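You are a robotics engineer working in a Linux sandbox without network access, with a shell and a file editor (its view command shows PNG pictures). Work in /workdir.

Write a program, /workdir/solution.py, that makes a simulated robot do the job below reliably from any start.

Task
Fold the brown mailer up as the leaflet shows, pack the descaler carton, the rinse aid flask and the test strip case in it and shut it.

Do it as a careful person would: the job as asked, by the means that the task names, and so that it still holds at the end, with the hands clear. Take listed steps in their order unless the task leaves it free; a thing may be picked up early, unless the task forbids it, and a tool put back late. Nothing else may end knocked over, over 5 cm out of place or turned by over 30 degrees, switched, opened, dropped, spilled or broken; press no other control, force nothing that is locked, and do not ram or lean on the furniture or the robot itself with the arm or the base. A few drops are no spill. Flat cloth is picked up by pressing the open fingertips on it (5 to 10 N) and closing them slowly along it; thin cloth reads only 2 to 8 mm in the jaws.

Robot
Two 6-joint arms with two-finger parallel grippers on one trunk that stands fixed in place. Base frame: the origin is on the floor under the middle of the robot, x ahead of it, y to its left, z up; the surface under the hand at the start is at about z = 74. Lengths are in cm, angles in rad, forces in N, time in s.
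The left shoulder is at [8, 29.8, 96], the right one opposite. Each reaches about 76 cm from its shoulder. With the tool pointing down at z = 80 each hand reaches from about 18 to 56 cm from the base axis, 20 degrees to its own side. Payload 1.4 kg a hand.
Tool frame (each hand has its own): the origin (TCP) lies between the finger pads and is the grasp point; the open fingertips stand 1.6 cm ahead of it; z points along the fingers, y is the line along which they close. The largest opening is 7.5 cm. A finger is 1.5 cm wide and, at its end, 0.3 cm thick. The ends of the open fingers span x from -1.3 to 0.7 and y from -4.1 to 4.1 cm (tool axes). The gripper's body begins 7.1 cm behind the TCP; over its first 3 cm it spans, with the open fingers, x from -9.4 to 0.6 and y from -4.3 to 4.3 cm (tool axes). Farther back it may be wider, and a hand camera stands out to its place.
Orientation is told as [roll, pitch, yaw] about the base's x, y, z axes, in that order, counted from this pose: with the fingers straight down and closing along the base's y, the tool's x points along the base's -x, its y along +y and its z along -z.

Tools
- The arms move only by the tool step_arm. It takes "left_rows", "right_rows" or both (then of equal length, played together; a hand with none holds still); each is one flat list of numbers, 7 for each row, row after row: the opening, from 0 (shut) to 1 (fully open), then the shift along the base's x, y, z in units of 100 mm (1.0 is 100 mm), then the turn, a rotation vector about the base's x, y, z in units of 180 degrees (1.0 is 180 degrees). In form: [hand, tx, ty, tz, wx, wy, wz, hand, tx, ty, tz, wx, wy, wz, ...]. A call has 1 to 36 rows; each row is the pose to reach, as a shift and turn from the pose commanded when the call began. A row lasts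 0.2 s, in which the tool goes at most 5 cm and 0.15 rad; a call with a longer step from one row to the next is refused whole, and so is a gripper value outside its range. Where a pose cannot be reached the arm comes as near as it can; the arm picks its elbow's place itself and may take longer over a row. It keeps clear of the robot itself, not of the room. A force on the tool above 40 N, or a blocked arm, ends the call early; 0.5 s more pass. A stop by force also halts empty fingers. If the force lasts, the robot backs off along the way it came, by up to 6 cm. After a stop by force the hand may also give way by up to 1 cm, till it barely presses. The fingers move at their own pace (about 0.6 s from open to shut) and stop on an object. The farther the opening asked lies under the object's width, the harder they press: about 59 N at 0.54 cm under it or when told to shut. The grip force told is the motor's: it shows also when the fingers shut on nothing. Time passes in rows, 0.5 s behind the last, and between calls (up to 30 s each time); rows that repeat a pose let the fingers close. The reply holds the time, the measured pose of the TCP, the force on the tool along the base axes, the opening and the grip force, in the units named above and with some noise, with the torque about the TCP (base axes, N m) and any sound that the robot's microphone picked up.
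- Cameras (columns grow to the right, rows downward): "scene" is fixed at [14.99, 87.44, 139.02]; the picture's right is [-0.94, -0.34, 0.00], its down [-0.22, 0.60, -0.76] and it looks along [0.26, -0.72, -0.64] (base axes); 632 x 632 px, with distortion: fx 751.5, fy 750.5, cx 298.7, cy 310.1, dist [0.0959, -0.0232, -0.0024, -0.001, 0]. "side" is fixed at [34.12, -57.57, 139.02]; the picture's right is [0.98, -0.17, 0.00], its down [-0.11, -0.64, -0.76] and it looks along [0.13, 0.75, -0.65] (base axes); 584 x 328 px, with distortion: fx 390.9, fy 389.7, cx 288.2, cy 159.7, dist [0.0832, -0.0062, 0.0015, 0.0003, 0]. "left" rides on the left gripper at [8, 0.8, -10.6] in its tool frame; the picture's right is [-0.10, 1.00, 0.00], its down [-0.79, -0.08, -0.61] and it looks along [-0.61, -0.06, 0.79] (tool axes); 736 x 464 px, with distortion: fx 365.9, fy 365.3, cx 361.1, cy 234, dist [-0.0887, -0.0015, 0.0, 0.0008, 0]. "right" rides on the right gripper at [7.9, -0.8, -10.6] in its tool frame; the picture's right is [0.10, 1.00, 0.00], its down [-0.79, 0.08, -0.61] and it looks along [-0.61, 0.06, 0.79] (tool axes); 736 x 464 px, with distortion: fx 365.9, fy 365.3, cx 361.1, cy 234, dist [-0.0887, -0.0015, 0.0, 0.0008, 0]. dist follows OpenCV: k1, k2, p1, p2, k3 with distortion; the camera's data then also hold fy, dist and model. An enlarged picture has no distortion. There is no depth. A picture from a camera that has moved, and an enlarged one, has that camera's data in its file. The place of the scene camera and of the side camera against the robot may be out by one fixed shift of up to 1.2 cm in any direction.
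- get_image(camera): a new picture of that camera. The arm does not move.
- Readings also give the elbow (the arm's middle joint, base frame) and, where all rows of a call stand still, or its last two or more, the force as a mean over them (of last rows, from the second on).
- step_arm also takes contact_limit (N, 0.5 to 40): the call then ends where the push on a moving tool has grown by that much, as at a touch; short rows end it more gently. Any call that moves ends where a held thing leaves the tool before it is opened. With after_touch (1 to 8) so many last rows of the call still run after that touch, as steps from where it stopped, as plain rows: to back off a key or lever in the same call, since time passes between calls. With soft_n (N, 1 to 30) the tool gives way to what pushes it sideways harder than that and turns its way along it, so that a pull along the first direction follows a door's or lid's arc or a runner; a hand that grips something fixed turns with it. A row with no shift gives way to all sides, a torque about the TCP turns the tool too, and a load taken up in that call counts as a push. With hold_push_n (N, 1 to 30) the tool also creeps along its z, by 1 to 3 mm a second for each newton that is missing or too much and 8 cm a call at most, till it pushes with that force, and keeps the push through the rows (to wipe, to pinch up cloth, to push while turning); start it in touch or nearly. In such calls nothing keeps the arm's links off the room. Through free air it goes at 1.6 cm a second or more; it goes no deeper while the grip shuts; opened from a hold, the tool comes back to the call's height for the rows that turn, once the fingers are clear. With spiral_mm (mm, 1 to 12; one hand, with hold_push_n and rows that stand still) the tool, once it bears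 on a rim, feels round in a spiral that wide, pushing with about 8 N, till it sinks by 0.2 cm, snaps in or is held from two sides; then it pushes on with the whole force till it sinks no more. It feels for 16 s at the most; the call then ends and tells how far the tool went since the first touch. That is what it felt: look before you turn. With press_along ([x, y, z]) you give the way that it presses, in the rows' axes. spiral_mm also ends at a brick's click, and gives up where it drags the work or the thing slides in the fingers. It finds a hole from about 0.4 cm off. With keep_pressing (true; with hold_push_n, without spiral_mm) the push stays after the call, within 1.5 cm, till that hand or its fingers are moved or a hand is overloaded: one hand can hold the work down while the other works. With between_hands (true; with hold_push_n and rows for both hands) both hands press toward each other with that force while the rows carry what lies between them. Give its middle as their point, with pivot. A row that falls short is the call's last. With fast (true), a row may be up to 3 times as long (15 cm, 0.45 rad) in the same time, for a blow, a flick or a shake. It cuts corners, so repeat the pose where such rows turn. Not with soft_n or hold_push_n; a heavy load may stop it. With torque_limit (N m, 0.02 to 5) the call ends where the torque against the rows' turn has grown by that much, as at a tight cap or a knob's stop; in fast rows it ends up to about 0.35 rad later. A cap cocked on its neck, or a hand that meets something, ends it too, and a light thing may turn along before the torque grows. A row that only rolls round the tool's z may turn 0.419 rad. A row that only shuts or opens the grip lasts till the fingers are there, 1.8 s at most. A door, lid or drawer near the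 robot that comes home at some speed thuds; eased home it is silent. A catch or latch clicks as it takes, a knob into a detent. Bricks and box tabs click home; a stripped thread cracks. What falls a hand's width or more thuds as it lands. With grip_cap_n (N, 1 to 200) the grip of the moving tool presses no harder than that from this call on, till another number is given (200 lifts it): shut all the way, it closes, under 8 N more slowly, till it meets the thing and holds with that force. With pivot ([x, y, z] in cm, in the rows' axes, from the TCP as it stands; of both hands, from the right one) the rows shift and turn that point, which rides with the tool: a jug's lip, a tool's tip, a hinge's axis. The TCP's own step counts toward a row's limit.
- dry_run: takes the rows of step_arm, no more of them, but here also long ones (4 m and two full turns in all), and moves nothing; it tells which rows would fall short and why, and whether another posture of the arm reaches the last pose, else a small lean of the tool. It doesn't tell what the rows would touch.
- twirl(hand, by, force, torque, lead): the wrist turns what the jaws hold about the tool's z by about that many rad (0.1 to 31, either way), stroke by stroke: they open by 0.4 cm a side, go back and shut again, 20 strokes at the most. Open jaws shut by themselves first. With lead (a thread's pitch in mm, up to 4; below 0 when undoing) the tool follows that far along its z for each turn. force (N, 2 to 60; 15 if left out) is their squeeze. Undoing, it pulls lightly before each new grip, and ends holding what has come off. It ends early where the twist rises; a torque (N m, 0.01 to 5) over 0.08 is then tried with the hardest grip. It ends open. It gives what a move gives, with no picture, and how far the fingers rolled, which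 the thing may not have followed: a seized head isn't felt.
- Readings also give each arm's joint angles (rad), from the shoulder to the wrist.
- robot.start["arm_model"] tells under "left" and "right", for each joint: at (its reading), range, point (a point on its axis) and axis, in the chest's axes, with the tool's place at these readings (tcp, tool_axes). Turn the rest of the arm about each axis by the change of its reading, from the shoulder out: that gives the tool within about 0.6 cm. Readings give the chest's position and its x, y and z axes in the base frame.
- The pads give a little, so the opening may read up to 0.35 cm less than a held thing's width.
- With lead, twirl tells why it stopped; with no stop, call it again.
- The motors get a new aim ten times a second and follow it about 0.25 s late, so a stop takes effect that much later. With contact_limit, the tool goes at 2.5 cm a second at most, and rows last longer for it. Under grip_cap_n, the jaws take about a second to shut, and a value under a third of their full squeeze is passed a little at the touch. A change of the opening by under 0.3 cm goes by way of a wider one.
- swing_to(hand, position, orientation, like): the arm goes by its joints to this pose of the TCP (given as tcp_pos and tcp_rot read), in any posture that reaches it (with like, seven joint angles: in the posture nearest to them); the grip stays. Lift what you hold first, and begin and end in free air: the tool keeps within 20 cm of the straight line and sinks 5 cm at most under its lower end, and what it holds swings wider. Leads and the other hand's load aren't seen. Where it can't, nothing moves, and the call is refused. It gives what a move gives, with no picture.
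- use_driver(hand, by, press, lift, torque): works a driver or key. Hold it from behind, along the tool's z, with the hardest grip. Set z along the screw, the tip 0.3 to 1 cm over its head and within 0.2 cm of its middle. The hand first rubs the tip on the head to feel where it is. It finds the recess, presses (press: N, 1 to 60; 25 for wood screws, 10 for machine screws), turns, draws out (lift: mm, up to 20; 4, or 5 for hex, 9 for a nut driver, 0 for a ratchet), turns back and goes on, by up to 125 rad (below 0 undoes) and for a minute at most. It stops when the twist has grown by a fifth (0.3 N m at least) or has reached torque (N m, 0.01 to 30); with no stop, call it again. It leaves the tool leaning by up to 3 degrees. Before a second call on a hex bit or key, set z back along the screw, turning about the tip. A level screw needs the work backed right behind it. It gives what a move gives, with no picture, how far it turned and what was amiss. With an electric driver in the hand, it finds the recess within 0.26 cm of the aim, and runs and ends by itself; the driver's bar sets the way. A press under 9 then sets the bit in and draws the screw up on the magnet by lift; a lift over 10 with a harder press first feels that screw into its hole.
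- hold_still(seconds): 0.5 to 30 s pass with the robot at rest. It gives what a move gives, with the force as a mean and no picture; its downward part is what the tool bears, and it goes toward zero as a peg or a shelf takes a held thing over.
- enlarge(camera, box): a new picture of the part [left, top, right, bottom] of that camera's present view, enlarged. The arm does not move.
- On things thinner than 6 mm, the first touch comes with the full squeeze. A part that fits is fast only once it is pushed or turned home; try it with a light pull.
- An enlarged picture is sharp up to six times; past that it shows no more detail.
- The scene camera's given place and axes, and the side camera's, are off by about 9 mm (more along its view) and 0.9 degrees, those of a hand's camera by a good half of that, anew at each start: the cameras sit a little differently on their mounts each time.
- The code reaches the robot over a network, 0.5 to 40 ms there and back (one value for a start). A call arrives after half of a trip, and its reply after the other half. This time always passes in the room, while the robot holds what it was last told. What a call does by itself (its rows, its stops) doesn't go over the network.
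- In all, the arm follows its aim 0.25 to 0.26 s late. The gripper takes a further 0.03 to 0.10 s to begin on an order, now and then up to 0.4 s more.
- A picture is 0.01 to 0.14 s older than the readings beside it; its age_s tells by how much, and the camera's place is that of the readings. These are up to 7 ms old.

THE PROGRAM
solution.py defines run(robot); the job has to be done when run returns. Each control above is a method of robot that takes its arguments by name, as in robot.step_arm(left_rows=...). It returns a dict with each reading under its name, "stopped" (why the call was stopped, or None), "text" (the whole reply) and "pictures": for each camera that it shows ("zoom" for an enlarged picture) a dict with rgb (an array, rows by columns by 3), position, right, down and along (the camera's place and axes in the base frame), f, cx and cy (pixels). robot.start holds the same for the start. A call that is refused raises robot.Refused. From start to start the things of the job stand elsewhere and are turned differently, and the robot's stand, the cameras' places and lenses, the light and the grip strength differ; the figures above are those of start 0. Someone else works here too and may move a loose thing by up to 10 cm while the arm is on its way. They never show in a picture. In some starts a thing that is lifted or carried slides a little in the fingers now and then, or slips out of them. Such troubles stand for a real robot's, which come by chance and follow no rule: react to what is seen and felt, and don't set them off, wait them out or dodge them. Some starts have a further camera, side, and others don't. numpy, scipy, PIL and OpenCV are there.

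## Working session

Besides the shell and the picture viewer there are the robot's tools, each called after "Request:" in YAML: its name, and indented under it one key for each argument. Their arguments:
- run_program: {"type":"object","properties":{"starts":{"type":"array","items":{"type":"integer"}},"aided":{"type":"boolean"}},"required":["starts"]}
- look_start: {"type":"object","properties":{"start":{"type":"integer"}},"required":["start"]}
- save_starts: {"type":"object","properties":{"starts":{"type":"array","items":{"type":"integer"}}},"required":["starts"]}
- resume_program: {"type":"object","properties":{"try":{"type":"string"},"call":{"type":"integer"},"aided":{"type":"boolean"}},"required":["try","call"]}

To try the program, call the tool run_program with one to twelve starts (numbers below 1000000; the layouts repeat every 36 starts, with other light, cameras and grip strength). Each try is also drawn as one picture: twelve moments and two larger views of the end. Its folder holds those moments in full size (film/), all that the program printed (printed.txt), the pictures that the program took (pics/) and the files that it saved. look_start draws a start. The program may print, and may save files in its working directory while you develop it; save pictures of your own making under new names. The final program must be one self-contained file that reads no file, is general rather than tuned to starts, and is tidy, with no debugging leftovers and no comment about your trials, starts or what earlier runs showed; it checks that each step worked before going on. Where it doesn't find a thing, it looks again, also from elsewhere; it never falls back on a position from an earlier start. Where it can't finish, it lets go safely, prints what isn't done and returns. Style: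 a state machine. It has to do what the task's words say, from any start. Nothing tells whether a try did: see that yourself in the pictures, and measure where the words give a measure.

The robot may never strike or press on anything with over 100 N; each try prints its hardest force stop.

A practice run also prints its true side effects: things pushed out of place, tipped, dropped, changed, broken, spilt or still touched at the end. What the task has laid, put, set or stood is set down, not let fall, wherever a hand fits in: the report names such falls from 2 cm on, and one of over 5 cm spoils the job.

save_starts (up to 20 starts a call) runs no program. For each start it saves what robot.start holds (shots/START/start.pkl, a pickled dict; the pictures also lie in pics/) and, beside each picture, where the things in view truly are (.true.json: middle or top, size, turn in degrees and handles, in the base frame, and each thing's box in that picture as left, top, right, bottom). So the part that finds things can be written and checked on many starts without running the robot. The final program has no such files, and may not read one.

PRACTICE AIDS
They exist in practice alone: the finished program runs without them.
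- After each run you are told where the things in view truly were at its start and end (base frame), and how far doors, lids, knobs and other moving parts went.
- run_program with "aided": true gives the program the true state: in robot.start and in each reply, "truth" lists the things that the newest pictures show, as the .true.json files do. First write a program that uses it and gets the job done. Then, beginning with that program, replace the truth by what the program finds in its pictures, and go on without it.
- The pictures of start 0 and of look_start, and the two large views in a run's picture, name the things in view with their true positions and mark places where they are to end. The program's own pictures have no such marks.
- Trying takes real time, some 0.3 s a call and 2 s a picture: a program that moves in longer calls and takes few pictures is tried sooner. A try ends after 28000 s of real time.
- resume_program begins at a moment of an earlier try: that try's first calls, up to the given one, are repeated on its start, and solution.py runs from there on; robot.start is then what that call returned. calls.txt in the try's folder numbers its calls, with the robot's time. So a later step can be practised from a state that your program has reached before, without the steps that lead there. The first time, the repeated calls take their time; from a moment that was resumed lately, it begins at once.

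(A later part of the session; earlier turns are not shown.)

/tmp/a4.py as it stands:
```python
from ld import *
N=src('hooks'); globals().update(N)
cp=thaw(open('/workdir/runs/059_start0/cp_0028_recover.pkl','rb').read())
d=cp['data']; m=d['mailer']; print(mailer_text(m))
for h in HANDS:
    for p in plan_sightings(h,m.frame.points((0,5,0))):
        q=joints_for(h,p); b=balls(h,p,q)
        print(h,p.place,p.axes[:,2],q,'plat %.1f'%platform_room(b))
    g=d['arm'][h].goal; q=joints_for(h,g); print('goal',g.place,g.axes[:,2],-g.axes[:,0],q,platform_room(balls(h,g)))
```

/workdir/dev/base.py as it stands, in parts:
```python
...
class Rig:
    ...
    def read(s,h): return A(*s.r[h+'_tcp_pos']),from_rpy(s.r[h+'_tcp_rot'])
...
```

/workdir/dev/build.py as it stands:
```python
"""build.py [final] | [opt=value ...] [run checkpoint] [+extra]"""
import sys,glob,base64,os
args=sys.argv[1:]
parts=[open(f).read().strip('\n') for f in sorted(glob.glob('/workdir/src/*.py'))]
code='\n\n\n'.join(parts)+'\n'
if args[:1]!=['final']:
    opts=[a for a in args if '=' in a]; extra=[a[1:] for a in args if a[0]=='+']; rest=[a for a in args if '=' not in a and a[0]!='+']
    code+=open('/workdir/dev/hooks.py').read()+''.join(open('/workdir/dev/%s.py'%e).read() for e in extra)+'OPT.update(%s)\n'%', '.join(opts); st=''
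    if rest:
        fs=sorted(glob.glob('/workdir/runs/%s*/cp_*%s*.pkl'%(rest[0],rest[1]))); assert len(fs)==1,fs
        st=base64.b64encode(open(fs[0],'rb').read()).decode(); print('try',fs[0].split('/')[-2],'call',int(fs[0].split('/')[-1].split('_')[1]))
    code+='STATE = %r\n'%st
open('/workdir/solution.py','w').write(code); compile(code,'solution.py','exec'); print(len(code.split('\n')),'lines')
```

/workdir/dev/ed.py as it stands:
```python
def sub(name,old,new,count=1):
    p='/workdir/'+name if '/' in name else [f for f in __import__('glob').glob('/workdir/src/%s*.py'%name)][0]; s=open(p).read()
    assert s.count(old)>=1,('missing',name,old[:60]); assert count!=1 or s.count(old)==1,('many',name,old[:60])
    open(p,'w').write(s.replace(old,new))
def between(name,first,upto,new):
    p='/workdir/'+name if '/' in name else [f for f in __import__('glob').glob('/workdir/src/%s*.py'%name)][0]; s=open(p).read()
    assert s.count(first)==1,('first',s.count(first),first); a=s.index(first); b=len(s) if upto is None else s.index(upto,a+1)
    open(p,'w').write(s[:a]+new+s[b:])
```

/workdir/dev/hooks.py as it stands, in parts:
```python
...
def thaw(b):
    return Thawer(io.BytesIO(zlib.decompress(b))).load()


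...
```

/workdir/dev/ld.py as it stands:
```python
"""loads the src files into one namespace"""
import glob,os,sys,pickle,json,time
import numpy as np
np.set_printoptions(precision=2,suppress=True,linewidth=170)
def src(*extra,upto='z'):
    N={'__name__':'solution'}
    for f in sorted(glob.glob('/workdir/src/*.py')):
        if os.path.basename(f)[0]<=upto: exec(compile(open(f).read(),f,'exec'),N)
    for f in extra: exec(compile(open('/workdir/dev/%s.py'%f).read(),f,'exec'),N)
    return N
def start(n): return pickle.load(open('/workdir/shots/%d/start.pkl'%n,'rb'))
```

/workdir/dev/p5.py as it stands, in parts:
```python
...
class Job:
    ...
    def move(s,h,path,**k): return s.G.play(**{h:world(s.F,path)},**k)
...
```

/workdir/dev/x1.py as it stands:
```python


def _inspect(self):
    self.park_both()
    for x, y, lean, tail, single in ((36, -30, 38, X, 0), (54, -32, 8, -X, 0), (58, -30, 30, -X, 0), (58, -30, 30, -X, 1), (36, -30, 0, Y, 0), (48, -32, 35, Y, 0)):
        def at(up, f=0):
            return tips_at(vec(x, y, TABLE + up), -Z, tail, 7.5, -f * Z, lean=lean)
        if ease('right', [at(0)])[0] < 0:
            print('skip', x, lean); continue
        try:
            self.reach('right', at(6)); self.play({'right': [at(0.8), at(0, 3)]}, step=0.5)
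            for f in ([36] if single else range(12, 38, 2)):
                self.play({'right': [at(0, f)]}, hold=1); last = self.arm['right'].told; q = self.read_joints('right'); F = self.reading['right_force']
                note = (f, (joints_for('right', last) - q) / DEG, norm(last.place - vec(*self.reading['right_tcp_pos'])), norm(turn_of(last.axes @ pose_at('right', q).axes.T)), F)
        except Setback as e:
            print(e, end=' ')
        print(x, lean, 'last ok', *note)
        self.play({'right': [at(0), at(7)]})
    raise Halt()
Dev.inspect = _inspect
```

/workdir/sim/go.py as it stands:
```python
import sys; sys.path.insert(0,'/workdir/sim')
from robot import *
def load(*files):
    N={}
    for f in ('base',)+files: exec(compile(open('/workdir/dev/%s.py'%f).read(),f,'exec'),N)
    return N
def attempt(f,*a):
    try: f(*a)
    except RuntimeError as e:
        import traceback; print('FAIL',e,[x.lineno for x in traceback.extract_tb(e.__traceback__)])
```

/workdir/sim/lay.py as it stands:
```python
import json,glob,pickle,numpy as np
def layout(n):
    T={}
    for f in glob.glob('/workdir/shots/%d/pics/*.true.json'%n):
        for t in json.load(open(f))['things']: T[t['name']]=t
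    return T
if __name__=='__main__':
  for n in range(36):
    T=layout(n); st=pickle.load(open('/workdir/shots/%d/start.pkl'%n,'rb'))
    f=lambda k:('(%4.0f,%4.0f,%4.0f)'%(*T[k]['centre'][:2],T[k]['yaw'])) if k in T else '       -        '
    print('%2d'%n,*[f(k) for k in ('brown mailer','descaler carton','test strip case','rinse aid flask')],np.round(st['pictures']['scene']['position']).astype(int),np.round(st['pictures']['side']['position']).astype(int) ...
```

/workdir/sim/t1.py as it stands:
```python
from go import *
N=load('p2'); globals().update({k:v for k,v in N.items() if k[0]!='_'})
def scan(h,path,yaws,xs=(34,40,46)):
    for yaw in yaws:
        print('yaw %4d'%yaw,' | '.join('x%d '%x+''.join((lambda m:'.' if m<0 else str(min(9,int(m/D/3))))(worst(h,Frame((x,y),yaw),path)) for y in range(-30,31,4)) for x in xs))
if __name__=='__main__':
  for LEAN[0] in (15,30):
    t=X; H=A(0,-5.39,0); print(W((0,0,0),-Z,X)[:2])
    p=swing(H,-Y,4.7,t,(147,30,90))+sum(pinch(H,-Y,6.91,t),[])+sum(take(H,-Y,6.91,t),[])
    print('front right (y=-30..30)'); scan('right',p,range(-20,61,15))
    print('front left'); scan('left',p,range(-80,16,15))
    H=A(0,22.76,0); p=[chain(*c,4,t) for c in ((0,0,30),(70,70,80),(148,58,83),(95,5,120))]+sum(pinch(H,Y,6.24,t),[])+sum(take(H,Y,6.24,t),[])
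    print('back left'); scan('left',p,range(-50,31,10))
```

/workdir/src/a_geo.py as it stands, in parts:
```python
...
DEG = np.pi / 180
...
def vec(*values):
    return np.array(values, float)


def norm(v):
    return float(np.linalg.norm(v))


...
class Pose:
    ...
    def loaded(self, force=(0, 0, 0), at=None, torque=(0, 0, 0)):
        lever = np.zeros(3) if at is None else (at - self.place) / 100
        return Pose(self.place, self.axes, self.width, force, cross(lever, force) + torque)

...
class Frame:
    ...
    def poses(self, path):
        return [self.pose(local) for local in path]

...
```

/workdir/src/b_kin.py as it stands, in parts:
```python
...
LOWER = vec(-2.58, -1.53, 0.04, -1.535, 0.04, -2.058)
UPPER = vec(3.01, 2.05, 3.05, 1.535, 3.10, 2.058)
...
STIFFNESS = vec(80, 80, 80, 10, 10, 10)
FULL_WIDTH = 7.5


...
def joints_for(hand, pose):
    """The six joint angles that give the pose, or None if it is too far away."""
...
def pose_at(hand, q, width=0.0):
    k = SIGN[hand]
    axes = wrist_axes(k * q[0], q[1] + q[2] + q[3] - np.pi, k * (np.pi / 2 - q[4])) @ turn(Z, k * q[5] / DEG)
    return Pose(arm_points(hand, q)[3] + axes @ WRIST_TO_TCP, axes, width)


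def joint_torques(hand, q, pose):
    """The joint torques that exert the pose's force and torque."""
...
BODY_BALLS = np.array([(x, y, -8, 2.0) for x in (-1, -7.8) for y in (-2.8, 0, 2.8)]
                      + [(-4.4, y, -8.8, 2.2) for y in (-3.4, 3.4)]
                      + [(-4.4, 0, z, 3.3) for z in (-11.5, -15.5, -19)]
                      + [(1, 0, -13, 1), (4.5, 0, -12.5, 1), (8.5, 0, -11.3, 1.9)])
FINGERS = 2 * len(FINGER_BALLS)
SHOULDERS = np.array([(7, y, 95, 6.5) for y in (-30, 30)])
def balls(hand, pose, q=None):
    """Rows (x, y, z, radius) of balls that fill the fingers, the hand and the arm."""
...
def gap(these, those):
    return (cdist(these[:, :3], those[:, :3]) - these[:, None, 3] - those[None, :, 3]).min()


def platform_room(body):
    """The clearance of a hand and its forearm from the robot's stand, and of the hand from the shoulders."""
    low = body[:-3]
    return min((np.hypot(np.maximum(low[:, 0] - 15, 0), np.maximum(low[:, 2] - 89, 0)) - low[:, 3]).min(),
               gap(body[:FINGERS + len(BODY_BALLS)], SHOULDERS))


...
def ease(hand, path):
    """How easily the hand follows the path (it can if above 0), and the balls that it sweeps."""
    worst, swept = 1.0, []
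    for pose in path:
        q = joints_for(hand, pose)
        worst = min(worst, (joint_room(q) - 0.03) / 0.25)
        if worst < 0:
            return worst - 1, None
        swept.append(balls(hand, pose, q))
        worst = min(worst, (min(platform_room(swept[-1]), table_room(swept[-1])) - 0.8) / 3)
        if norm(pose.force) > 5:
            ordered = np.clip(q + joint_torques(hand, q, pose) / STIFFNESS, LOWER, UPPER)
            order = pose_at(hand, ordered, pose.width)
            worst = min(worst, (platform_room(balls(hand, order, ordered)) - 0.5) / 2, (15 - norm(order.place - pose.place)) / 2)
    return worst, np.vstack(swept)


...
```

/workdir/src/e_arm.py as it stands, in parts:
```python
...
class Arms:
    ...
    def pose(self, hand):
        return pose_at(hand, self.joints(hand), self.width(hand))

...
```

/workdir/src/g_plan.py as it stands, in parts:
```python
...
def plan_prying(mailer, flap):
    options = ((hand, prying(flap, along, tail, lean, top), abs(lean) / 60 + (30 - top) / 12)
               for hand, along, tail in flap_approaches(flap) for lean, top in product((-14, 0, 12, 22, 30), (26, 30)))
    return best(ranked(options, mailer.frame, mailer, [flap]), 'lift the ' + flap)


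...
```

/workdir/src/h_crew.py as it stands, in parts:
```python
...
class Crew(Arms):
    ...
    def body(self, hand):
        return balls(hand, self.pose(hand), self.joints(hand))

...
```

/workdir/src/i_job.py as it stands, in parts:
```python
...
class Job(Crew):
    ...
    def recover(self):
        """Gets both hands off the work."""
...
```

View /workdir/runs/059_start0/film.png

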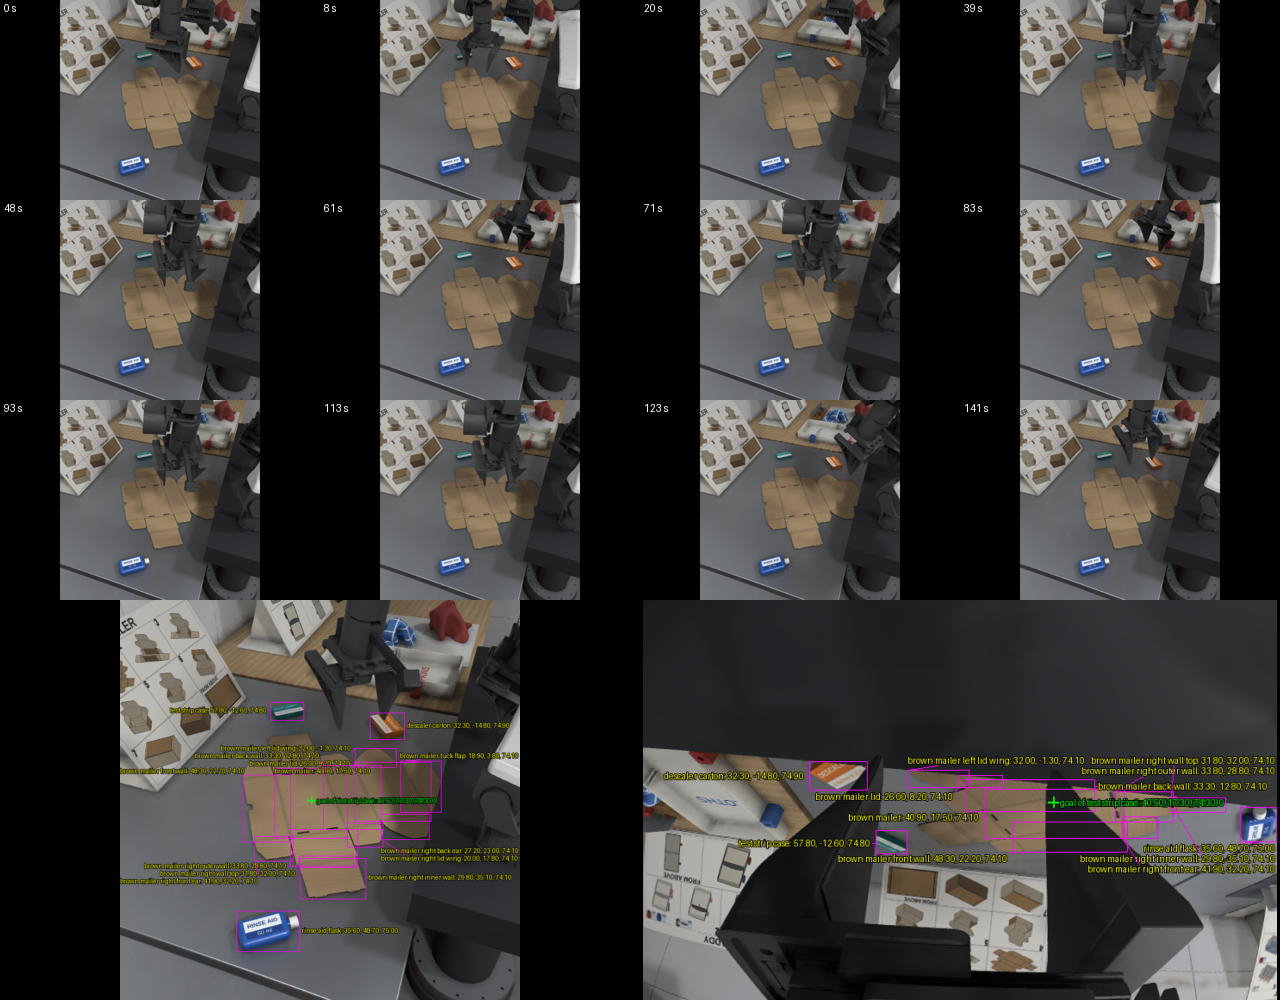

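```bash
cd /workdir; sim/run - <<'E'
from ed import *
sub('b','''    """The clearance of a hand and its forearm from the robot's stand, and of the hand from the shoulders."""
    low = body[:-3]
    return min((np.hypot(np.maximum(low[:, 0] - 15, 0), np.maximum(low[:, 2] - 89, 0)) - low[:, 3]).min(),
               gap(body[:FINGERS + len(BODY_BALLS)], SHOULDERS))''','''    """The clearance of a hand and its forearm from the robot's stand, and of the hand from the shoulders and the trunk."""
    low, hand = body[:-3], body[:FINGERS + len(BODY_BALLS)]
    return min((np.hypot(np.maximum(low[:, 0] - 15, 0), np.maximum(low[:, 2] - 89, 0)) - low[:, 3]).min(),
               gap(hand, SHOULDERS), (hand[:, 0] - hand[:, 3]).min() - 2)''')
E
sim/run /tmp/a4.py | cut -c1-120; python3 dev/build.py +x1; cat src/c_eye.py | head -150
```

```text
(40.8 17.6 122) 
left [29.72 34.88 94.  ] [ 0.19 -0.48 -0.86] [-0.4  -0.11  2.09  1.18  1.03 -1.61] plat 10.1
left [39.02 21.53 94.  ] [-0.01 -0.07 -1.  ] [ 0.34  0.29  1.64  1.19  1.5  -1.32] plat 19.2
left [ 17.65  24.27 100.  ] [ 0.36 -0.17 -0.92] [ 0.46 -0.77  2.22  1.27  1.58  0.02] plat 2.6
left [ 30.21  18.09 100.  ] [ 0.03 -0.01 -1.  ] [0.45 0.13 1.6  1.38 1.57 0.06] plat 15.2
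left [29.87 12.75 94.  ] [ 0.13  0.04 -0.99] [0.57 0.12 1.84 1.09 1.67 0.84] plat 13.8
left [29.24  3.03 94.  ] [ 0.21  0.29 -0.93] [0.91 0.38 1.51 1.36 1.92 1.89] plat 11.2
goal [28. 34. 99.] [ 0.18 -0.37 -0.91] [ 0.4  -0.82  0.41] [-0.3  -0.23  1.97  1.33  1.15 -1.41] 10.199993581645316
right [ 33.92 -24.08  94.  ] [-0.1   0.61 -0.79] [-0.03  0.13  1.88  1.28  0.92 -1.81] plat 14.4
right [34.07 -1.   94.  ] [-0.02  0.04 -1.  ] [ 0.89  0.56  1.26  1.31  1.53 -1.25] plat 14.5
right [ 31.28 -10.33  94.  ] [-0.03  0.34 -0.94] [ 0.62  0.11  1.85  1.    1.27 -1.02] plat 12.2
right [ 16.86 -13.97 100.  ] [ 0.23  0.32 -0.92] [ 0.98 -0.51  2.13  1.11  1.58  0.03] plat 5.3
right [24.71 -2.38 94.  ] [ 0.08  0.09 -0.99] [0.96 0.3  1.63 1.1  1.59 0.15] plat 7.4
right [22.52  6.82 94.  ] [ 0.12 -0.05 -0.99] [1.1  0.52 1.31 1.31 1.7  1.52] plat 6.6
goal [ 8.08  3.64 93.55] [ 0.38 -0.1  -0.92] [ 0.92 -0.08  0.39] [1.58 0.33 1.6  1.32 1.96 1.7 ] -7.9421586421515205
2362 lines
# -------------------------------------------------------------------- vision

# Colours as log(R/B) and log(R/G), relative to neutral grey.
CARD_COLOUR = vec(0.43, 0.17)
FINGER_PARTS = (
    np.array([(0.7, 0, 1.6), (-0.5, 0, 1.6), (0.7, 0.3, 1.6), (-1.7, 0, 0.2), (0.7, 0.7, -1.2), (-2.7, 0, -1.2)]),
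    np.array([(0.7, 0, -1.2), (0.7, 0.7, -1.2), (-2.7, 0, -1.2), (-4.5, 0, -3.6), (0.7, 2.2, -4.5),
              (0.7, 2.6, -5.9), (0.7, 0, -6.8), (-6.5, 0, -5.25)]))
CARRIAGE = np.array([(x, y, z) for x in (0.8, -4) for y in (-6.3, 6.3) for z in (-5.8, -8)])


def nominal_mount(hand):
    """The place and the axes (right, down, along) of a hand's camera in the tool frame."""
    aside = turn(Z, -5.6 * SIGN[hand])
    return aside @ vec(8, 0, -10.61), aside @ np.array([(0, 1, 0), (-0.7907, 0, -0.6122), (-0.6122, 0, 0.7907)]).T


def lookup(image, pixels):
    """The image's values at pixels given as rows by columns by 2; zero outside it."""
    pixels = np.nan_to_num(pixels, nan=-99).astype(np.float32)
    return cv2.remap(image, pixels[..., 0], pixels[..., 1], cv2.INTER_LINEAR)


def neutral_colour(chroma):
    """The colour cast: the chroma that is common by itself and with the card's colour added."""
    counts = np.histogram2d(*chroma[::4, ::4].reshape(-1, 2).T, bins=(120, 70), range=((-0.4, 0.8), (-0.3, 0.4)))[0]
    counts = np.sqrt(cv2.GaussianBlur(counts, (0, 0), 1.5))
    paired = counts[:77, :53] + counts[43:, 17:]
    return (np.array(np.unravel_index(paired.argmax(), paired.shape)) + 0.5) / 100 - (0.4, 0.3)


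class View:
    """A picture without distortion or colour cast, and the pose of its camera."""

    def __init__(self, picture):
        rows, columns = picture['rgb'].shape[:2]
        self.place = np.asarray(picture['position'], float)
        self.axes = np.array([picture['right'], picture['down'], picture['along']], float).T
        self.f, self.centre = picture['f'], vec(picture['cx'] + 24, picture['cy'] + 24)
        lens = np.array([(self.f, 0, picture['cx']), (0, picture.get('fy', self.f), picture['cy']), (0, 0, 1)])
        plain = np.array([(self.f, 0, self.centre[0]), (0, self.f, self.centre[1]), (0, 0, 1)])
        maps = cv2.initUndistortRectifyMap(lens, np.asarray(picture.get('dist', np.zeros(5)), float), None, plain,
                                           (columns + 48, rows + 48), cv2.CV_32FC1)
        self.inside = (maps[0] > 1) & (maps[0] < columns - 2) & (maps[1] > 1) & (maps[1] < rows - 2)
        rgb = cv2.remap(picture['rgb'].astype(np.float32), *maps, cv2.INTER_LINEAR, borderMode=cv2.BORDER_REPLICATE)
        logs = np.log(cv2.GaussianBlur(rgb, (0, 0), 0.7) + 12)
        self.light = logs.mean(2)
        chroma = logs[..., :1] - logs[..., :0:-1]
        self.chroma = chroma - neutral_colour(chroma).astype(np.float32)
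        warmth = self.chroma @ (CARD_COLOUR / (CARD_COLOUR @ CARD_COLOUR)).astype(np.float32)
        tint = np.abs(self.chroma[..., 1] - 0.39 * self.chroma[..., 0])
        self.card = np.clip(warmth / 0.9, 0, 1) * np.clip(3 - tint / 0.05, 0, 1) * np.clip(6 - 3 * warmth, 0, 1)
        self.clear = self.inside.astype(np.float32)

    def pixels(self, points):
        local = (points - self.place) @ self.axes
        depth = np.where(local[..., 2:] > 1, local[..., 2:], np.nan)
        return self.centre + self.f * local[..., :2] / depth

    def pixel_rates(self, points, normals):
        """How far a pixel moves along its normal for each cm that its point moves along x, y and z."""
        local = (points - self.place) @ self.axes
        rates = np.c_[normals, -(normals * local[:, :2]).sum(1) / local[:, 2]] * self.f / local[:, 2:]
        return rates @ self.axes.T

    def on_level(self, pixels, height):
        rays = np.c_[(pixels - self.centre) / self.f, np.ones(len(pixels))] @ self.axes.T
        return self.place + rays * (height - self.place[2]) / rays[:, 2:]

    def paint(self, canvas, corners, value=1, shrink=1):
        """Fills the picture of a convex body's corners, cut off close before the camera."""
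        local = (corners - self.place) @ self.axes
        near = local[:, 2] < 2
        if near.all():
            return
        if near.any():
            cuts = [a + (b - a) * (2 - a[2]) / (b[2] - a[2]) for a in local[near] for b in local[~near]]
            local = np.vstack([local[~near], cuts])
        pixels = (self.centre + self.f * local[:, :2] / local[:, 2:] + 0.5) / shrink - 0.5
        cv2.fillConvexPoly(canvas, cv2.convexHull((pixels * 8).astype(np.int32)), value, shift=3)

    def mask_robot(self, own, poses, joints, slack):
        """Marks where the hands and arms may hide the table; `own` is the hand that bears the camera."""
        hidden = np.zeros(self.card.shape, np.uint8)
        for hand, pose in poses.items():
            parts = [(part + (0, pose.width / 2, 0)) * (1, k, 1) for part in FINGER_PARTS for k in (1, -1)]
            for part in parts + [CARRIAGE]:
                self.paint(hidden, pose.place + part @ pose.axes.T)
            if hand != own:
                for ball in balls(hand, pose, joints[hand])[FINGERS:]:
                    self.paint(hidden, ball[:3] + (ball[3] + 0.8) * BALL_CORNERS)
        hidden = cv2.dilate(hidden, cv2.getStructuringElement(cv2.MORPH_ELLIPSE, (2 * slack + 1,) * 2))
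        self.clear = (self.inside & (hidden == 0)).astype(np.float32)

    def evidence(self):
        """From +1 where the picture shows card to -1 where it surely shows none."""
        signed = 2 * self.card - 1
        return np.where(self.clear > 0, signed, np.maximum(signed, 0) * self.inside)


BALL_CORNERS = np.array([corner / norm(corner) for corner in np.array(list(product((-1, 0, 1), repeat=3))) if corner.any()])
CELL = 0.7
GRID = np.stack([*np.meshgrid(np.arange(0, 95, CELL), np.arange(-70, 70, CELL)), np.full((200, 136), TABLE)], -1)


def find_blank(views):
    """The flat blank's frame, and the share of its outline that the views bear out."""
    evidence = sum(lookup(view.evidence(), view.pixels(GRID)) for view in views)
    evidence = np.clip(evidence, -1, 1)
    best = (-np.inf, None)
    for yaw in range(-180, 180, 4):
        shape = np.zeros((101, 101), np.uint8)
        for outline in OUTLINES:
            corners = outline @ turn(Z, yaw)[:2, :2].T / CELL + 50
            cv2.fillConvexPoly(shape, (corners * 8).astype(np.int32), 1, shift=3)
        rim = cv2.dilate(shape, np.ones((9, 9))) - shape
        score = cv2.filter2D(evidence, -1, (shape - 0.7 * rim).astype(np.float32), borderType=cv2.BORDER_CONSTANT)
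        score /= shape.sum() + 0.7 * rim.sum()
        cell = np.unravel_index(score.argmax(), score.shape)
        if score[cell] > best[0]:
            best = (score[cell], Frame(*GRID[cell][:2], yaw))
    return best[1], best[0]


def edge_samples(spacing=0.5):
    """Points on the panels' cut edges, creases and slots: panel, place, outward direction, and 1 for a crease."""
    rows = []

    def add(i, outline, kind_of):
        for a, b in zip(outline, np.roll(outline, -1, axis=0)):
            count = max(1, int(norm(b - a) / spacing))
            outward = (b - a)[::-1] * (1, -1) / norm(b - a)
            for part in (np.arange(count) + 0.5) / count:
                point = a + (b - a) * part
                if kind_of(point, outward) is not None:
                    rows.append((i, *point, *outward, kind_of(point, outward)))

    for i, name in enumerate(NAMES):
        def kind_of(point, outward):
            beyond = BORDERS[..., :2] @ (point + 0.05 * outward) + BORDERS[..., 2]
            touching = np.flatnonzero(beyond.max(1) < 0)
            notch = name == 'front' and abs(point[0]) < 1.2 and outward[1] < 0
            tab = name.endswith('inner') and abs(point[0]) > 24 and 1.5 < abs(point[1]) < 4.1
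            if notch or tab or any(PARENT[j] == i for j in touching):
                return None
            return int(PARENT[i] in touching)
        add(i, OUTLINES[i], kind_of)
    for sx, sy in product((1, -1), repeat=2):
        add(0, np.array(flipped([(9.1, 1.7), (9.1, 3.95), (9.55, 3.95), (9.55, 1.7)], sx, sy)), lambda *_: 0)
    rows = np.array(rows)
```

Request:
run_program:
  starts: [0]
  aided: true

```text
start 0: the program ran to its end; ended at 71 s after 37 calls; force stops 0; side effects: linen caddy is still touched; picture: runs/060_start0/film.png
truly, at the start (base frame, cm): brown mailer middle [40.9, 17.5, 74.1], turned 122.0 degrees; descaler carton middle [32.3, -14.8, 74.9], turned 130.0 degrees; brown mailer inside top [40.5, 17.3, 74.3], turned 122.0 degrees; rinse aid flask middle [35.6, 48.7, 75.0], turned -142.0 degrees; test strip case middle [57.8, -12.6, 74.8], turned -137.0 degrees; brown mailer left lid wing middle [32.0, -1.3, 74.1], turned to 0.0 degrees (shut 90.0, open 0.0); brown mailer tuck flap middle [18.9, 3.8, 74.1], turned to -0.0 degrees (shut 90.0, open 0.0); brown mailer right back ear middle [27.2, 23.0, 74.1], turned to 0.0 degrees (shut 90.0, open 0.0); brown mailer right outer wall middle [33.8, 28.8, 74.1], turned to -0.0 degrees (shut 90.0, open 0.0); brown mailer right wall top middle [31.8, 32.0, 74.1], turned to 0.0 degrees (shut 90.0, open 0.0); brown mailer lid middle [26.0, 8.2, 74.1], turned to -0.0 degrees (shut 90.0, open 0.0); brown mailer right inner wall middle [29.8, 35.1, 74.1], turned to 0.0 degrees (shut 90.0, open 0.0); brown mailer left back ear middle [39.8, 2.8, 74.1], turned to 0.0 degrees (shut 90.0, open 0.0); brown mailer right lid wing middle [20.0, 17.8, 74.1], turned to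 0.0 degrees (shut 90.0, open 0.0); brown mailer right front ear middle [41.9, 32.2, 74.1], turned to -0.0 degrees (shut 90.0, open 0.0); brown mailer back wall middle [33.3, 12.8, 74.1], turned to -0.0 degrees (shut 90.0, open 0.0)
truly, at the end (base frame, cm): brown mailer middle [40.9, 17.5, 74.1], turned 122.0 degrees; descaler carton middle [32.3, -14.8, 74.9], turned 130.0 degrees; brown mailer inside top [40.5, 17.3, 74.3], turned 122.0 degrees; rinse aid flask middle [35.6, 48.7, 75.0], turned -142.0 degrees; test strip case middle [57.8, -12.6, 74.8], turned -137.0 degrees; linen caddy middle [38.8, -43.4, 76.0], turned 0.0 degrees; brown mailer right back ear middle [27.2, 23.0, 74.1], turned to 0.0 degrees (shut 90.0, open 0.0); brown mailer right outer wall middle [33.8, 28.8, 74.1], turned to -0.0 degrees (shut 90.0, open 0.0); brown mailer right wall top middle [31.8, 32.0, 74.1], turned to 0.0 degrees (shut 90.0, open 0.0); brown mailer right inner wall middle [29.8, 35.1, 74.1], turned to 0.0 degrees (shut 90.0, open 0.0); brown mailer right lid wing middle [20.0, 17.8, 74.1], turned to 0.0 degrees (shut 90.0, open 0.0); brown mailer left lid wing middle [32.0, -1.3, 74.1], turned to 0.0 degrees (shut 90.0, open 0.0); brown mailer back wall middle [33.3, 12.8, 74.1], turned to -0.0 degrees (shut 90.0, open 0.0); brown mailer right front ear middle [41.9, 32.2, 74.1], turned to -0.0 degrees (shut 90.0, open 0.0); brown mailer lid middle [26.0, 8.2, 74.1], turned to -0.0 degrees (shut 90.0, open 0.0); brown mailer front wall middle [48.3, 22.2, 74.1], turned to 0.0 degrees (shut 90.0, open 0.0)
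truly, parts that move: brown mailer left lid wing turns from 90 (shut) to 0 (open) degrees: 0 at the start, 0 to 0 on the way, 0 at the end; brown mailer tuck flap turns from 90 (shut) to 0 (open) degrees: -0 at the start, -0 to -0 on the way, -0 at the end; brown mailer right back ear turns from 90 (shut) to 0 (open) degrees: 0 at the start, 0 to 0 on the way, 0 at the end; brown mailer right outer wall turns from 90 (shut) to 0 (open) degrees: -0 at the start, -0 to -0 on the way, -0 at the end; brown mailer right wall top turns from 90 (shut) to 0 (open) degrees: 0 at the start, 0 to 0 on the way, 0 at the end; brown mailer lid turns from 90 (shut) to 0 (open) degrees: -0 at the start, -0 to -0 on the way, -0 at the end; brown mailer right inner wall turns from 90 (shut) to 0 (open) degrees: 0 at the start, 0 to 0 on the way, 0 at the end; brown mailer left back ear turns from 90 (shut) to 0 (open) degrees: 0 at the start, 0 to 0 on the way, 0 at the end
an arm fell short Traceback (most recent call last):
  File "solution.py", line 2333, in run
    job.work(state)
    ~~~~~~~~^^^^^^^
  File "solution.py", line 1811, in work
    state = self.step(state)
  File "solution.py", line 2315, in step
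    after = super().step(state)
  File "solution.py", line 1816, in step
    return getattr(self, state[0])(*state[1:]) or ('inspect',)
           ~~~~~~~~~~~~~~~~~~~~~~~^^^^^^^^^^^^
  File "solution.py", line 2356, in _inspect
    print(x, lean, 'last ok', *note)
                               ^^^^
UnboundLocalError: cannot access local variable 'note' where it is not associated with a value
surve@0 end t71
```

```bash
cd /workdir; ls runs/060_start0 | head; tail -5 runs/060_start0/log.txt | cut -c1-250; sed -i "s/'right'/'left'/g; s/right_force/left_force/; s/right_tcp_pos/left_tcp_pos/; s/((36, -30, 38, X, 0).*/((36, 30, 38, X, 0), (54, 34, 8, -X, 0), (58, 34, 30, -X, 0), (58, 34, 30, -X, 1), (36, 30, 0, -Y, 0), (48, 32, 35, -Y, 0)):/; s/TABLE + up/TABLE + 0.2 + up/" dev/x1.py; sed -i "s/^        try:/        note = ()\n        try:/" dev/x1.py; python3 dev/build.py 060 inspect +x1
```

```text
calls.txt
cp_0000_survey.pkl
cp_0032_inspect.pkl
film
film.png
log.txt
pics
printed.txt
solution.py
  File "solution.py", line 2356, in _inspect
    print(x, lean, 'last ok', *note)
                               ^^^^
UnboundLocalError: cannot access local variable 'note' where it is not associated with a value
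  37 t  71 END surve@0
try 060_start0 call 32
2363 lines
```

Request:
resume_program:
  try: "060_start0"
  call: 32
  aided: true

```text
start 0: the program ran to its end; ended at 112 s after 40 calls; force stops 0; side effects: none; picture: runs/061_start0/film.png
truly, at the start (base frame, cm): brown mailer middle [40.9, 17.5, 74.1], turned 122.0 degrees; descaler carton middle [32.3, -14.8, 74.9], turned 130.0 degrees; brown mailer inside top [40.5, 17.3, 74.3], turned 122.0 degrees; rinse aid flask middle [35.6, 48.7, 75.0], turned -142.0 degrees; test strip case middle [57.8, -12.6, 74.8], turned -137.0 degrees; brown mailer left lid wing middle [32.0, -1.3, 74.1], turned to 0.0 degrees (shut 90.0, open 0.0); brown mailer tuck flap middle [18.9, 3.8, 74.1], turned to -0.0 degrees (shut 90.0, open 0.0); brown mailer right back ear middle [27.2, 23.0, 74.1], turned to 0.0 degrees (shut 90.0, open 0.0); brown mailer right outer wall middle [33.8, 28.8, 74.1], turned to -0.0 degrees (shut 90.0, open 0.0); brown mailer right wall top middle [31.8, 32.0, 74.1], turned to 0.0 degrees (shut 90.0, open 0.0); brown mailer lid middle [26.0, 8.2, 74.1], turned to -0.0 degrees (shut 90.0, open 0.0); brown mailer right inner wall middle [29.8, 35.1, 74.1], turned to 0.0 degrees (shut 90.0, open 0.0); brown mailer left back ear middle [39.8, 2.8, 74.1], turned to 0.0 degrees (shut 90.0, open 0.0); brown mailer right lid wing middle [20.0, 17.8, 74.1], turned to 0.0 degrees (shut 90.0, open 0.0); brown mailer right front ear middle [41.9, 32.2, 74.1], turned to -0.0 degrees (shut 90.0, open 0.0); brown mailer back wall middle [33.3, 12.8, 74.1], turned to -0.0 degrees (shut 90.0, open 0.0)
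truly, at the end (base frame, cm): brown mailer middle [41.1, 17.6, 74.2], turned 121.0 degrees; descaler carton middle [32.3, -14.8, 74.9], turned 130.0 degrees; brown mailer inside top [40.8, 17.4, 74.3], turned 121.0 degrees; rinse aid flask middle [35.6, 48.7, 75.0], turned -142.0 degrees; test strip case middle [57.8, -12.6, 74.8], turned -137.0 degrees; brown mailer right front ear middle [42.4, 32.3, 74.1], turned to -0.0 degrees (shut 90.0, open 0.0); brown mailer front wall middle [48.7, 22.2, 74.2], turned to -0.0 degrees (shut 90.0, open 0.0); brown mailer right outer wall middle [34.2, 29.0, 74.2], turned to 0.0 degrees (shut 90.0, open 0.0); brown mailer right wall top middle [32.2, 32.2, 74.2], turned to 0.9 degrees (shut 90.0, open 0.0); brown mailer right inner wall middle [30.3, 35.4, 74.2], turned to 0.0 degrees (shut 90.0, open 0.0); brown mailer left front ear middle [54.8, 12.0, 74.2], turned to -0.0 degrees (shut 90.0, open 0.0); brown mailer right back ear middle [27.5, 23.2, 74.2], turned to 0.0 degrees (shut 90.0, open 0.0); brown mailer back wall middle [33.6, 13.0, 74.2], turned to 0.0 degrees (shut 90.0, open 0.0); brown mailer left outer wall middle [48.1, 6.3, 74.2], turned to 0.0 degrees (shut 90.0, open 0.0); brown mailer left wall top middle [50.0, 3.0, 74.2], turned to -0.0 degrees (shut 90.0, open 0.0); brown mailer left back ear middle [39.9, 2.9, 74.2], turned to 0.0 degrees (shut 90.0, open 0.0)
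truly, parts that move: brown mailer left lid wing turns from 90 (shut) to 0 (open) degrees: 0 at the start, 0 to 0 on the way, 0 at the end; brown mailer tuck flap turns from 90 (shut) to 0 (open) degrees: -0 at the start, -0 to -0 on the way, -0 at the end; brown mailer right back ear turns from 90 (shut) to 0 (open) degrees: 0 at the start, 0 to 0.1 on the way, 0 at the end; brown mailer right outer wall turns from 90 (shut) to 0 (open) degrees: -0 at the start, -0 to -0 on the way, 0 at the end; brown mailer right wall top turns from 90 (shut) to 0 (open) degrees: 0 at the start, 0 to 0.9 on the way, 0.9 at the end; brown mailer lid turns from 90 (shut) to 0 (open) degrees: -0 at the start, -0 to -0 on the way, 0 at the end; brown mailer right inner wall turns from 90 (shut) to 0 (open) degrees: 0 at the start, 0 to 0 on the way, 0 at the end; brown mailer left back ear turns from 90 (shut) to 0 (open) degrees: 0 at the start, 0 to 0 on the way, 0 at the end
an arm fell short 36 38 last ok
skip 54 8
skip 58 30
skip 58 30
36 0 last ok 36 [ 0.09  7.3   3.52 -2.   -8.72 -0.67] 6.982885915943218 12.348603328772592 [0.7, 0.0, 37.2]
an arm was stopped 48 35 last ok 34 [-0.02  9.71  4.92 -4.92 10.53 -1.89] 10.75955586091273 13.769571764378933 [5.4, 1.7, 32.7]
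halted 
end t112
```

```bash
cd /workdir; grep '\*\*' runs/061_start0/log.txt | cut -c1-250; grep -h "blocked" runs/*/log.txt runs/*/printed.txt | cut -c1-200 | sort | uniq | head -20; cat /tmp/t1.py
```

```text
  36 t  67    ** left hand out of reach, approached as far as the arm can: row 2 (row 2: the arm would meet the robot's body; short by 0.6 cm and 0.017 rad)
  69 t 109    ** stopped in row 2 (left hand): the arm was blocked (hand on something outside)
  69 t 109    ** stopped in row 2 (left hand): the arm was blocked (hand on something outside)
 216 t 323    fold>hold:1954 l e[0. 0. 0.] F[-1. -3.  8.] w7.49 |  stopped in row 9 (left hand): the arm was blocked (hand on something outside); the commanded pose is now the measured one
 275 t 406    fold>hold:1954 r e[0. 0. 0.] F[ 1. -0.  6.] w7.51 |  stopped in row 9 (right hand): the arm was blocked (hand on something outside); the commanded pose is now the measured one
 290 t 423    fold>hold:1954 r e[0. 0. 0.] F[-0. -1.  7.] w7.51 |  stopped in row 9 (right hand): the arm was blocked (hand on something outside); the commanded pose is now the measured one
from ld import *
from lay import layout
N=src(upto='g'); globals().update(N)
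def one(n):
    T=layout(n); F=Frame(*T['brown mailer']['centre'][:2],T['brown mailer']['yaw']); M=Mailer(F); t0=time.time(); out=['%2d'%n]
    st=start(n); views=[View(p) for p in st['pictures'].values()]
    items={k:Frame(*T[k]['centre'][:2],T[k]['yaw']) for k in ITEMS}
    tb=Table(views,M.outline()+[item_corners(k,f) for k,f in items.items()]); out.append('xf%.0f'%tb.flat_place.origin[0])
    ff=first_flap(M); room=tb.working_room(M,ff)
    def shift(k,M,room):
        for i in range(3):
            oth=[item_rim(o,f) for o,f in items.items() if o!=k]; g=plan_picking(k,items[k],M)
            p=plan_shifting(k,g,free_spots(k,items[k],tb,room,oth))
            if p: out.append('%s>%s'%(k[0],p[0].hand[0])); items[k]=p[1]; return
            try: c=plan_dragging(k,items[k],M)
            except Setback: out.append('NODRAG '+k[:4]); return
            d=items[k].axes@(c.move['pull'][-1].place-c.move['down'][-1].place)*0.85; items[k]=Frame(*(items[k].origin+d)[:2],items[k].yaw); out.append('drag %s'%(k[:4]))
            if not in_the_way(k,items[k],room) and plan_packing(k,items[k],Mailer(BUILDING_PLACE),CARD): return
        out.append('STUCK')
    for k in ITEMS:
        if in_the_way(k,items[k],room): shift(k,M,room)
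    def fold(M,flap):
        c=plan_prying(M,flap); M=M.folded({flap:10}); w,h=plan_wedging(M,flap); out.append('%s:%s%.1f,%s%.1f/%.1f'%(flap[0].upper(),c.hand[0],c.score,w.hand[0],w.score,h.score)); return M.folded({flap:84 if flap=='front' else 102})
    def carry(M,goal):
        for i in range(4):
            if M.frame.near(goal,1.5,4): break
            fr=carrying_frames(M,goal,tb.far); c,ps=plan_carrying(M,fr); out.append('c%s%.1f'%(c.hand[0],c.score)); M=M.moved(ps[-1])
        else: out.append('CARRYFAIL')
        return M
    try:
        for i in range(7):
            if M.frame.near(tb.flat_place,1.5,4): break
            f=first_flap(M)
            if M[f]<20: M=fold(M,f); continue
            fr=carrying_frames(M,tb.flat_place,tb.far); c,ps=plan_carrying(M,fr); out.append('c%s%.1f'%(c.hand[0],c.score)); M=M.moved(ps[-1])
        else: out.append('CARRYFAIL')
        for f in HANDLES[1:]:
            if M[f]<20: M=fold(M,f)
        w,h=plan_cranking(M); out.append('B:%.1f/%.1f'%(w.score,h.score)); M=carry(M.folded({'back':77,'lid':-86}),BUILDING_PLACE)
        if M['front']<20: M=fold(M,'front')
    except Setback as e: out.append('FAIL %s'%e)
    B=Mailer(BUILDING_PLACE).folded({'front':86,'back':90,'lid':-86,'left wing':100,'right wing':100,**{s+' '+p:90 for s in HANDS for p in('front ear','back ear','outer','top','inner')}})
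    room=room_map(B.outline())-4; out.append('|')
    for k in ITEMS:
        p=plan_packing(k,items[k],B,CARD)
        if not p: shift(k,B,room); p=plan_packing(k,items[k],B,CARD)
        out.append('%s%.1f'%(p[0][0].hand[0],p[0][0].score) if p else 'NOPACK'); items[k]=Frame(0,0,0)
    print(*out,'%.0fs'%(time.time()-t0),flush=True)
for n in map(int,sys.argv[1:]): one(n)
```

```bash
cd /workdir; cat > /tmp/a5.py <<'E'
from ld import *
N=src('hooks'); globals().update(N)
for f in sorted(glob.glob('runs/057*/cp_*recover.pkl')):
    d=thaw(open(f,'rb').read())['data']
    for h,path in d['releases'].items():
        p=path[0]
        if len(path)==3:
            tip=p.place+p.axes@vec(0,0,1.6); p=p.loaded(-25*Z,at=tip); q=joints_for(h,p); dq=joint_torques(h,q,p)/STIFFNESS
            print(f[5:],h,p.place,p.axes[:,2],dq/DEG,'%.1f'%norm(pose_at(h,q+dq).place-p.place))
for f in sorted(glob.glob('runs/057*/cp_*pry*.pkl')):
    s=thaw(open(f,'rb').read()); d=s['data']; 
    try: c=plan_prying(d['mailer'],s['state'][1])
    except Setback: print(f,'none'); continue
    out=[]
    for p in d['mailer'].frame.poses(c.move['press'][-1:]+c.move['lift'][-1:]):
        q=joints_for(c.hand,p); dq=joint_torques(c.hand,q,p)/STIFFNESS; out+=[dq/DEG,'%.1f'%norm(pose_at(c.hand,q+dq).place-p.place)]
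    print(f[5:],*out)
E
sim/run /tmp/a5.py
```

```text
057_start7/cp_0216_recover.pkl left [54.25  8.78 75.97] [ 0.38 -0.37 -0.85] [ 0.    9.21  5.48 13.17  2.78 -0.  ] 16.7
057_start7/cp_0275_recover.pkl right [54.87 -6.99 75.97] [ 0.36  0.39 -0.85] [ 0.    9.44  5.57 12.93  3.11 -0.  ] 17.0
057_start7/cp_0290_recover.pkl right [54.36 -7.23 75.97] [ 0.36  0.39 -0.85] [ 0.    9.34  5.53 13.02  3.    0.  ] 16.8
057_start7/cp_0138_pry_front.pkl [ 0.    5.16  2.57 -2.61 -6.43  0.21] 5.1 [  0.     5.31   1.96 -11.38   1.94  -2.65] 6.0
057_start7/cp_0190_pry_right_wing.pkl [ 0.    7.91  4.69 11.27  1.77 -2.  ] 14.4 [ 0.    7.9   4.13  3.4  -8.74  1.03] 11.7
057_start7/cp_0250_pry_left_wing.pkl [ 0.    7.66  4.59 11.29  1.66 -2.  ] 14.0 [ 0.    7.66  4.01  3.05 -8.8   1.03] 11.2
```

```bash
cd /workdir; sim/run - <<'E'
from ed import *
sub('b','''            ordered = np.clip(q + joint_torques(hand, q, pose) / STIFFNESS, LOWER, UPPER)
            order = pose_at(hand, ordered, pose.width)
            worst = min(worst, (platform_room(balls(hand, order, ordered)) - 0.5) / 2, (15 - norm(order.place - pose.place)) / 2)''',
'''            give = joint_torques(hand, q, pose) / STIFFNESS
            ordered = np.clip(q + give, LOWER, UPPER)
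            order = balls(hand, pose_at(hand, ordered, pose.width), ordered)
            worst = min(worst, (platform_room(order) - 0.5) / 2, (LARGEST_GIVE - np.abs(give).max()) / 0.04)''')
sub('b','''FULL_WIDTH = 7.5
''','''LARGEST_GIVE = 0.195
FULL_WIDTH = 7.5
''')
E
(sim/run /tmp/t1.py $(seq 0 17) > /tmp/o1.txt &  sim/run /tmp/t1.py $(seq 18 35) > /tmp/o2.txt; wait); cat /tmp/o1.txt /tmp/o2.txt
```

```text
 0 xf33 t>r d>l L:r0.7,r1.0/0.9 cl-0.5 R:r0.1,r0.8/0.8 FAIL no hand can fold the back wall | r0.9 l0.9 l1.0 8s
 1 xf32 d>r L:l0.6,l1.0/0.8 cl0.4 R:r0.4,r0.9/0.9 FAIL no hand can fold the back wall | r1.0 r1.0 l1.0 5s
 2 xf37 t>l d>r r>l F:l0.8,r0.7/1.0 cl1.0 FAIL no hand can lift the right wing | l0.8 r1.0 l1.0 6s
 3 xf32 t>r d>r r>r F:l1.0,r1.0/1.0 cl1.0 R:r0.3,r0.8/0.9 L:l0.3,l0.8/0.8 FAIL no hand can fold the back wall | r0.9 r1.0 r1.0 10s
 4 xf38 r>l F:r0.8,l0.7/1.0 cl1.0 FAIL no hand can lift the right wing | r0.9 d>r r0.5 l1.0 8s
 5 xf38 F:r0.7,l0.7/1.0 cr1.0 FAIL no hand can lift the right wing | drag test r1.0 r1.0 r>l l0.7 6s
 6 xf32 t>l d>l F:l0.5,l0.8/0.9 cl0.2 R:r0.4,r0.9/0.9 L:l0.4,l0.9/0.9 FAIL no hand can fold the back wall | l0.7 l0.9 l1.0 5s
 7 xf37 t>r d>r F:l0.8,r0.5/1.0 cl1.0 FAIL no hand can lift the right wing | r0.9 r1.0 l1.0 8s
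 8 xf32 t>r r>l F:l0.6,r0.8/1.0 cr1.0 R:r0.3,r0.8/0.9 L:l0.3,l0.8/0.8 FAIL no hand can fold the back wall | r1.0 d>r r0.7 l1.0 9s
 9 xf38 t>r d>r r>l F:r0.6,l0.6/0.9 cl1.0 FAIL no hand can lift the right wing | r0.8 r1.0 l1.0 8s
10 xf32 t>r d>r r>l L:l0.8,l1.0/0.9 cl0.4 R:r0.4,r0.9/0.9 FAIL no hand can fold the back wall | r1.0 r1.0 l1.0 5s
11 xf38 t>r d>r r>l F:l0.5,l0.3/0.8 cl-0.1 cl1.0 FAIL no hand can lift the right wing | r0.8 r1.0 l1.0 4s
12 xf38 d>r r>l F:l0.6,l0.7/1.0 cl1.0 FAIL no hand can lift the right wing | r1.0 r1.0 l1.0 9s
13 xf32 t>r d>r r>l R:r0.6,r1.0/0.8 cr0.4 L:l0.3,l0.8/0.8 FAIL no hand can fold the back wall | r0.9 r1.0 l0.9 13s
14 xf38 r>l L:l0.8,r0.8/0.9 cl0.1 F:l1.0,r1.0/1.0 cr1.0 FAIL no hand can lift the right wing | t>r r0.3 r1.0 l0.9 15s
15 xf38 t>r d>r F:l0.8,r0.8/1.0 cl1.0 FAIL no hand can lift the right wing | r1.0 r1.0 l1.0 8s
16 xf34 t>r d>r L:l0.6,l1.0/0.8 cl0.2 R:r-0.1,r0.8/0.8 FAIL no hand can fold the back wall | r0.8 r0.9 l1.0 15s
17 xf38 t>r d>r r>l R:l1.0,l0.8/0.9 cl-0.4 F:l1.0,r0.8/1.0 cl1.0 FAIL no hand can lift the left wing | r0.9 r1.0 l1.0 12s
18 xf38 r>l F:r0.7,l0.7/1.0 cl1.0 FAIL no hand can lift the right wing | t>r r0.5 d>r r0.5 l1.0 9s
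19 xf38 t>r F:l0.6,r0.7/0.9 cr1.0 FAIL no hand can lift the right wing | r1.0 r1.0 l0.2 9s
20 xf38 F:l0.8,r0.7/1.0 cl1.0 FAIL no hand can lift the right wing | drag test r1.0 r1.0 l0.1 9s
21 xf38 t>r F:l0.8,r0.7/1.0 cl1.0 FAIL no hand can lift the right wing | r1.0 r0.5 l0.9 9s
22 xf32 t>r r>l R:r0.6,r1.0/0.8 cr0.4 L:l0.3,l0.8/0.8 FAIL no hand can fold the back wall | r1.0 r1.0 l0.9 4s
23 xf38 t>r d>r r>l F:r0.8,l0.8/1.0 cl1.0 FAIL no hand can lift the right wing | r1.0 r1.0 l1.0 8s
24 xf33 r>l F:r0.8,r1.0/1.0 cr0.4 cl1.0 R:r0.1,r0.8/0.8 L:l0.1,l0.8/0.8 FAIL no hand can fold the back wall | r1.0 d>r r1.0 l1.0 7s
25 xf33 t>r d>r L:l0.4,l0.8/0.8 cl0.3 R:r0.1,r0.8/0.8 FAIL no hand can fold the back wall | r0.9 r1.0 l1.0 4s
26 xf35 d>r F:l0.3,r0.3/1.0 cl1.0 R:r-0.2,r0.8/0.8 L:l-0.2,l0.8/0.8 FAIL no hand can fold the back wall | r0.8 r1.0 l1.0 8s
27 xf38 t>r d>l F:l0.8,r0.7/1.0 cl1.0 FAIL no hand can lift the right wing | r0.8 l1.0 l1.0 8s
28 xf38 t>r F:r0.8,r0.5/1.0 cl1.0 FAIL no hand can lift the right wing | r0.9 l1.0 l0.6 8s
29 xf38 t>r d>l R:r0.8,l0.7/0.8 cr-0.0 F:r0.9,l0.8/1.0 cl1.0 FAIL no hand can lift the left wing | r0.9 l0.7 l1.0 16s
30 xf32 t>r d>l L:l0.8,l1.0/1.0 cl0.4 R:r0.4,r0.9/0.9 FAIL no hand can fold the back wall | r1.0 l1.0 l1.0 5s
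31 xf34 d>r r>l F:r1.0,l1.0/1.0 cl0.9 R:r-0.0,r0.8/0.8 L:l-0.0,l0.8/0.8 FAIL no hand can fold the back wall | r1.0 r1.0 l0.7 10s
32 xf34 t>r d>l L:l0.8,l0.8/0.5 cl0.3 R:r0.0,r0.8/0.8 FAIL no hand can fold the back wall | r0.9 l1.0 l1.0 4s
33 xf32 d>r r>l F:r0.8,l1.0/1.0 cl0.9 R:r0.4,r0.9/0.9 L:l0.4,l0.9/0.9 FAIL no hand can fold the back wall | r1.0 r0.9 l0.9 9s
34 xf38 t>r d>r F:r0.6,l0.6/0.9 cl1.0 FAIL no hand can lift the right wing | r0.9 r1.0 l1.0 8s
35 xf32 t>r d>l L:l0.8,l1.0/0.9 cl0.4 R:r0.4,r0.9/0.9 FAIL no hand can fold the back wall | r0.9 l0.9 l1.0 5s
```

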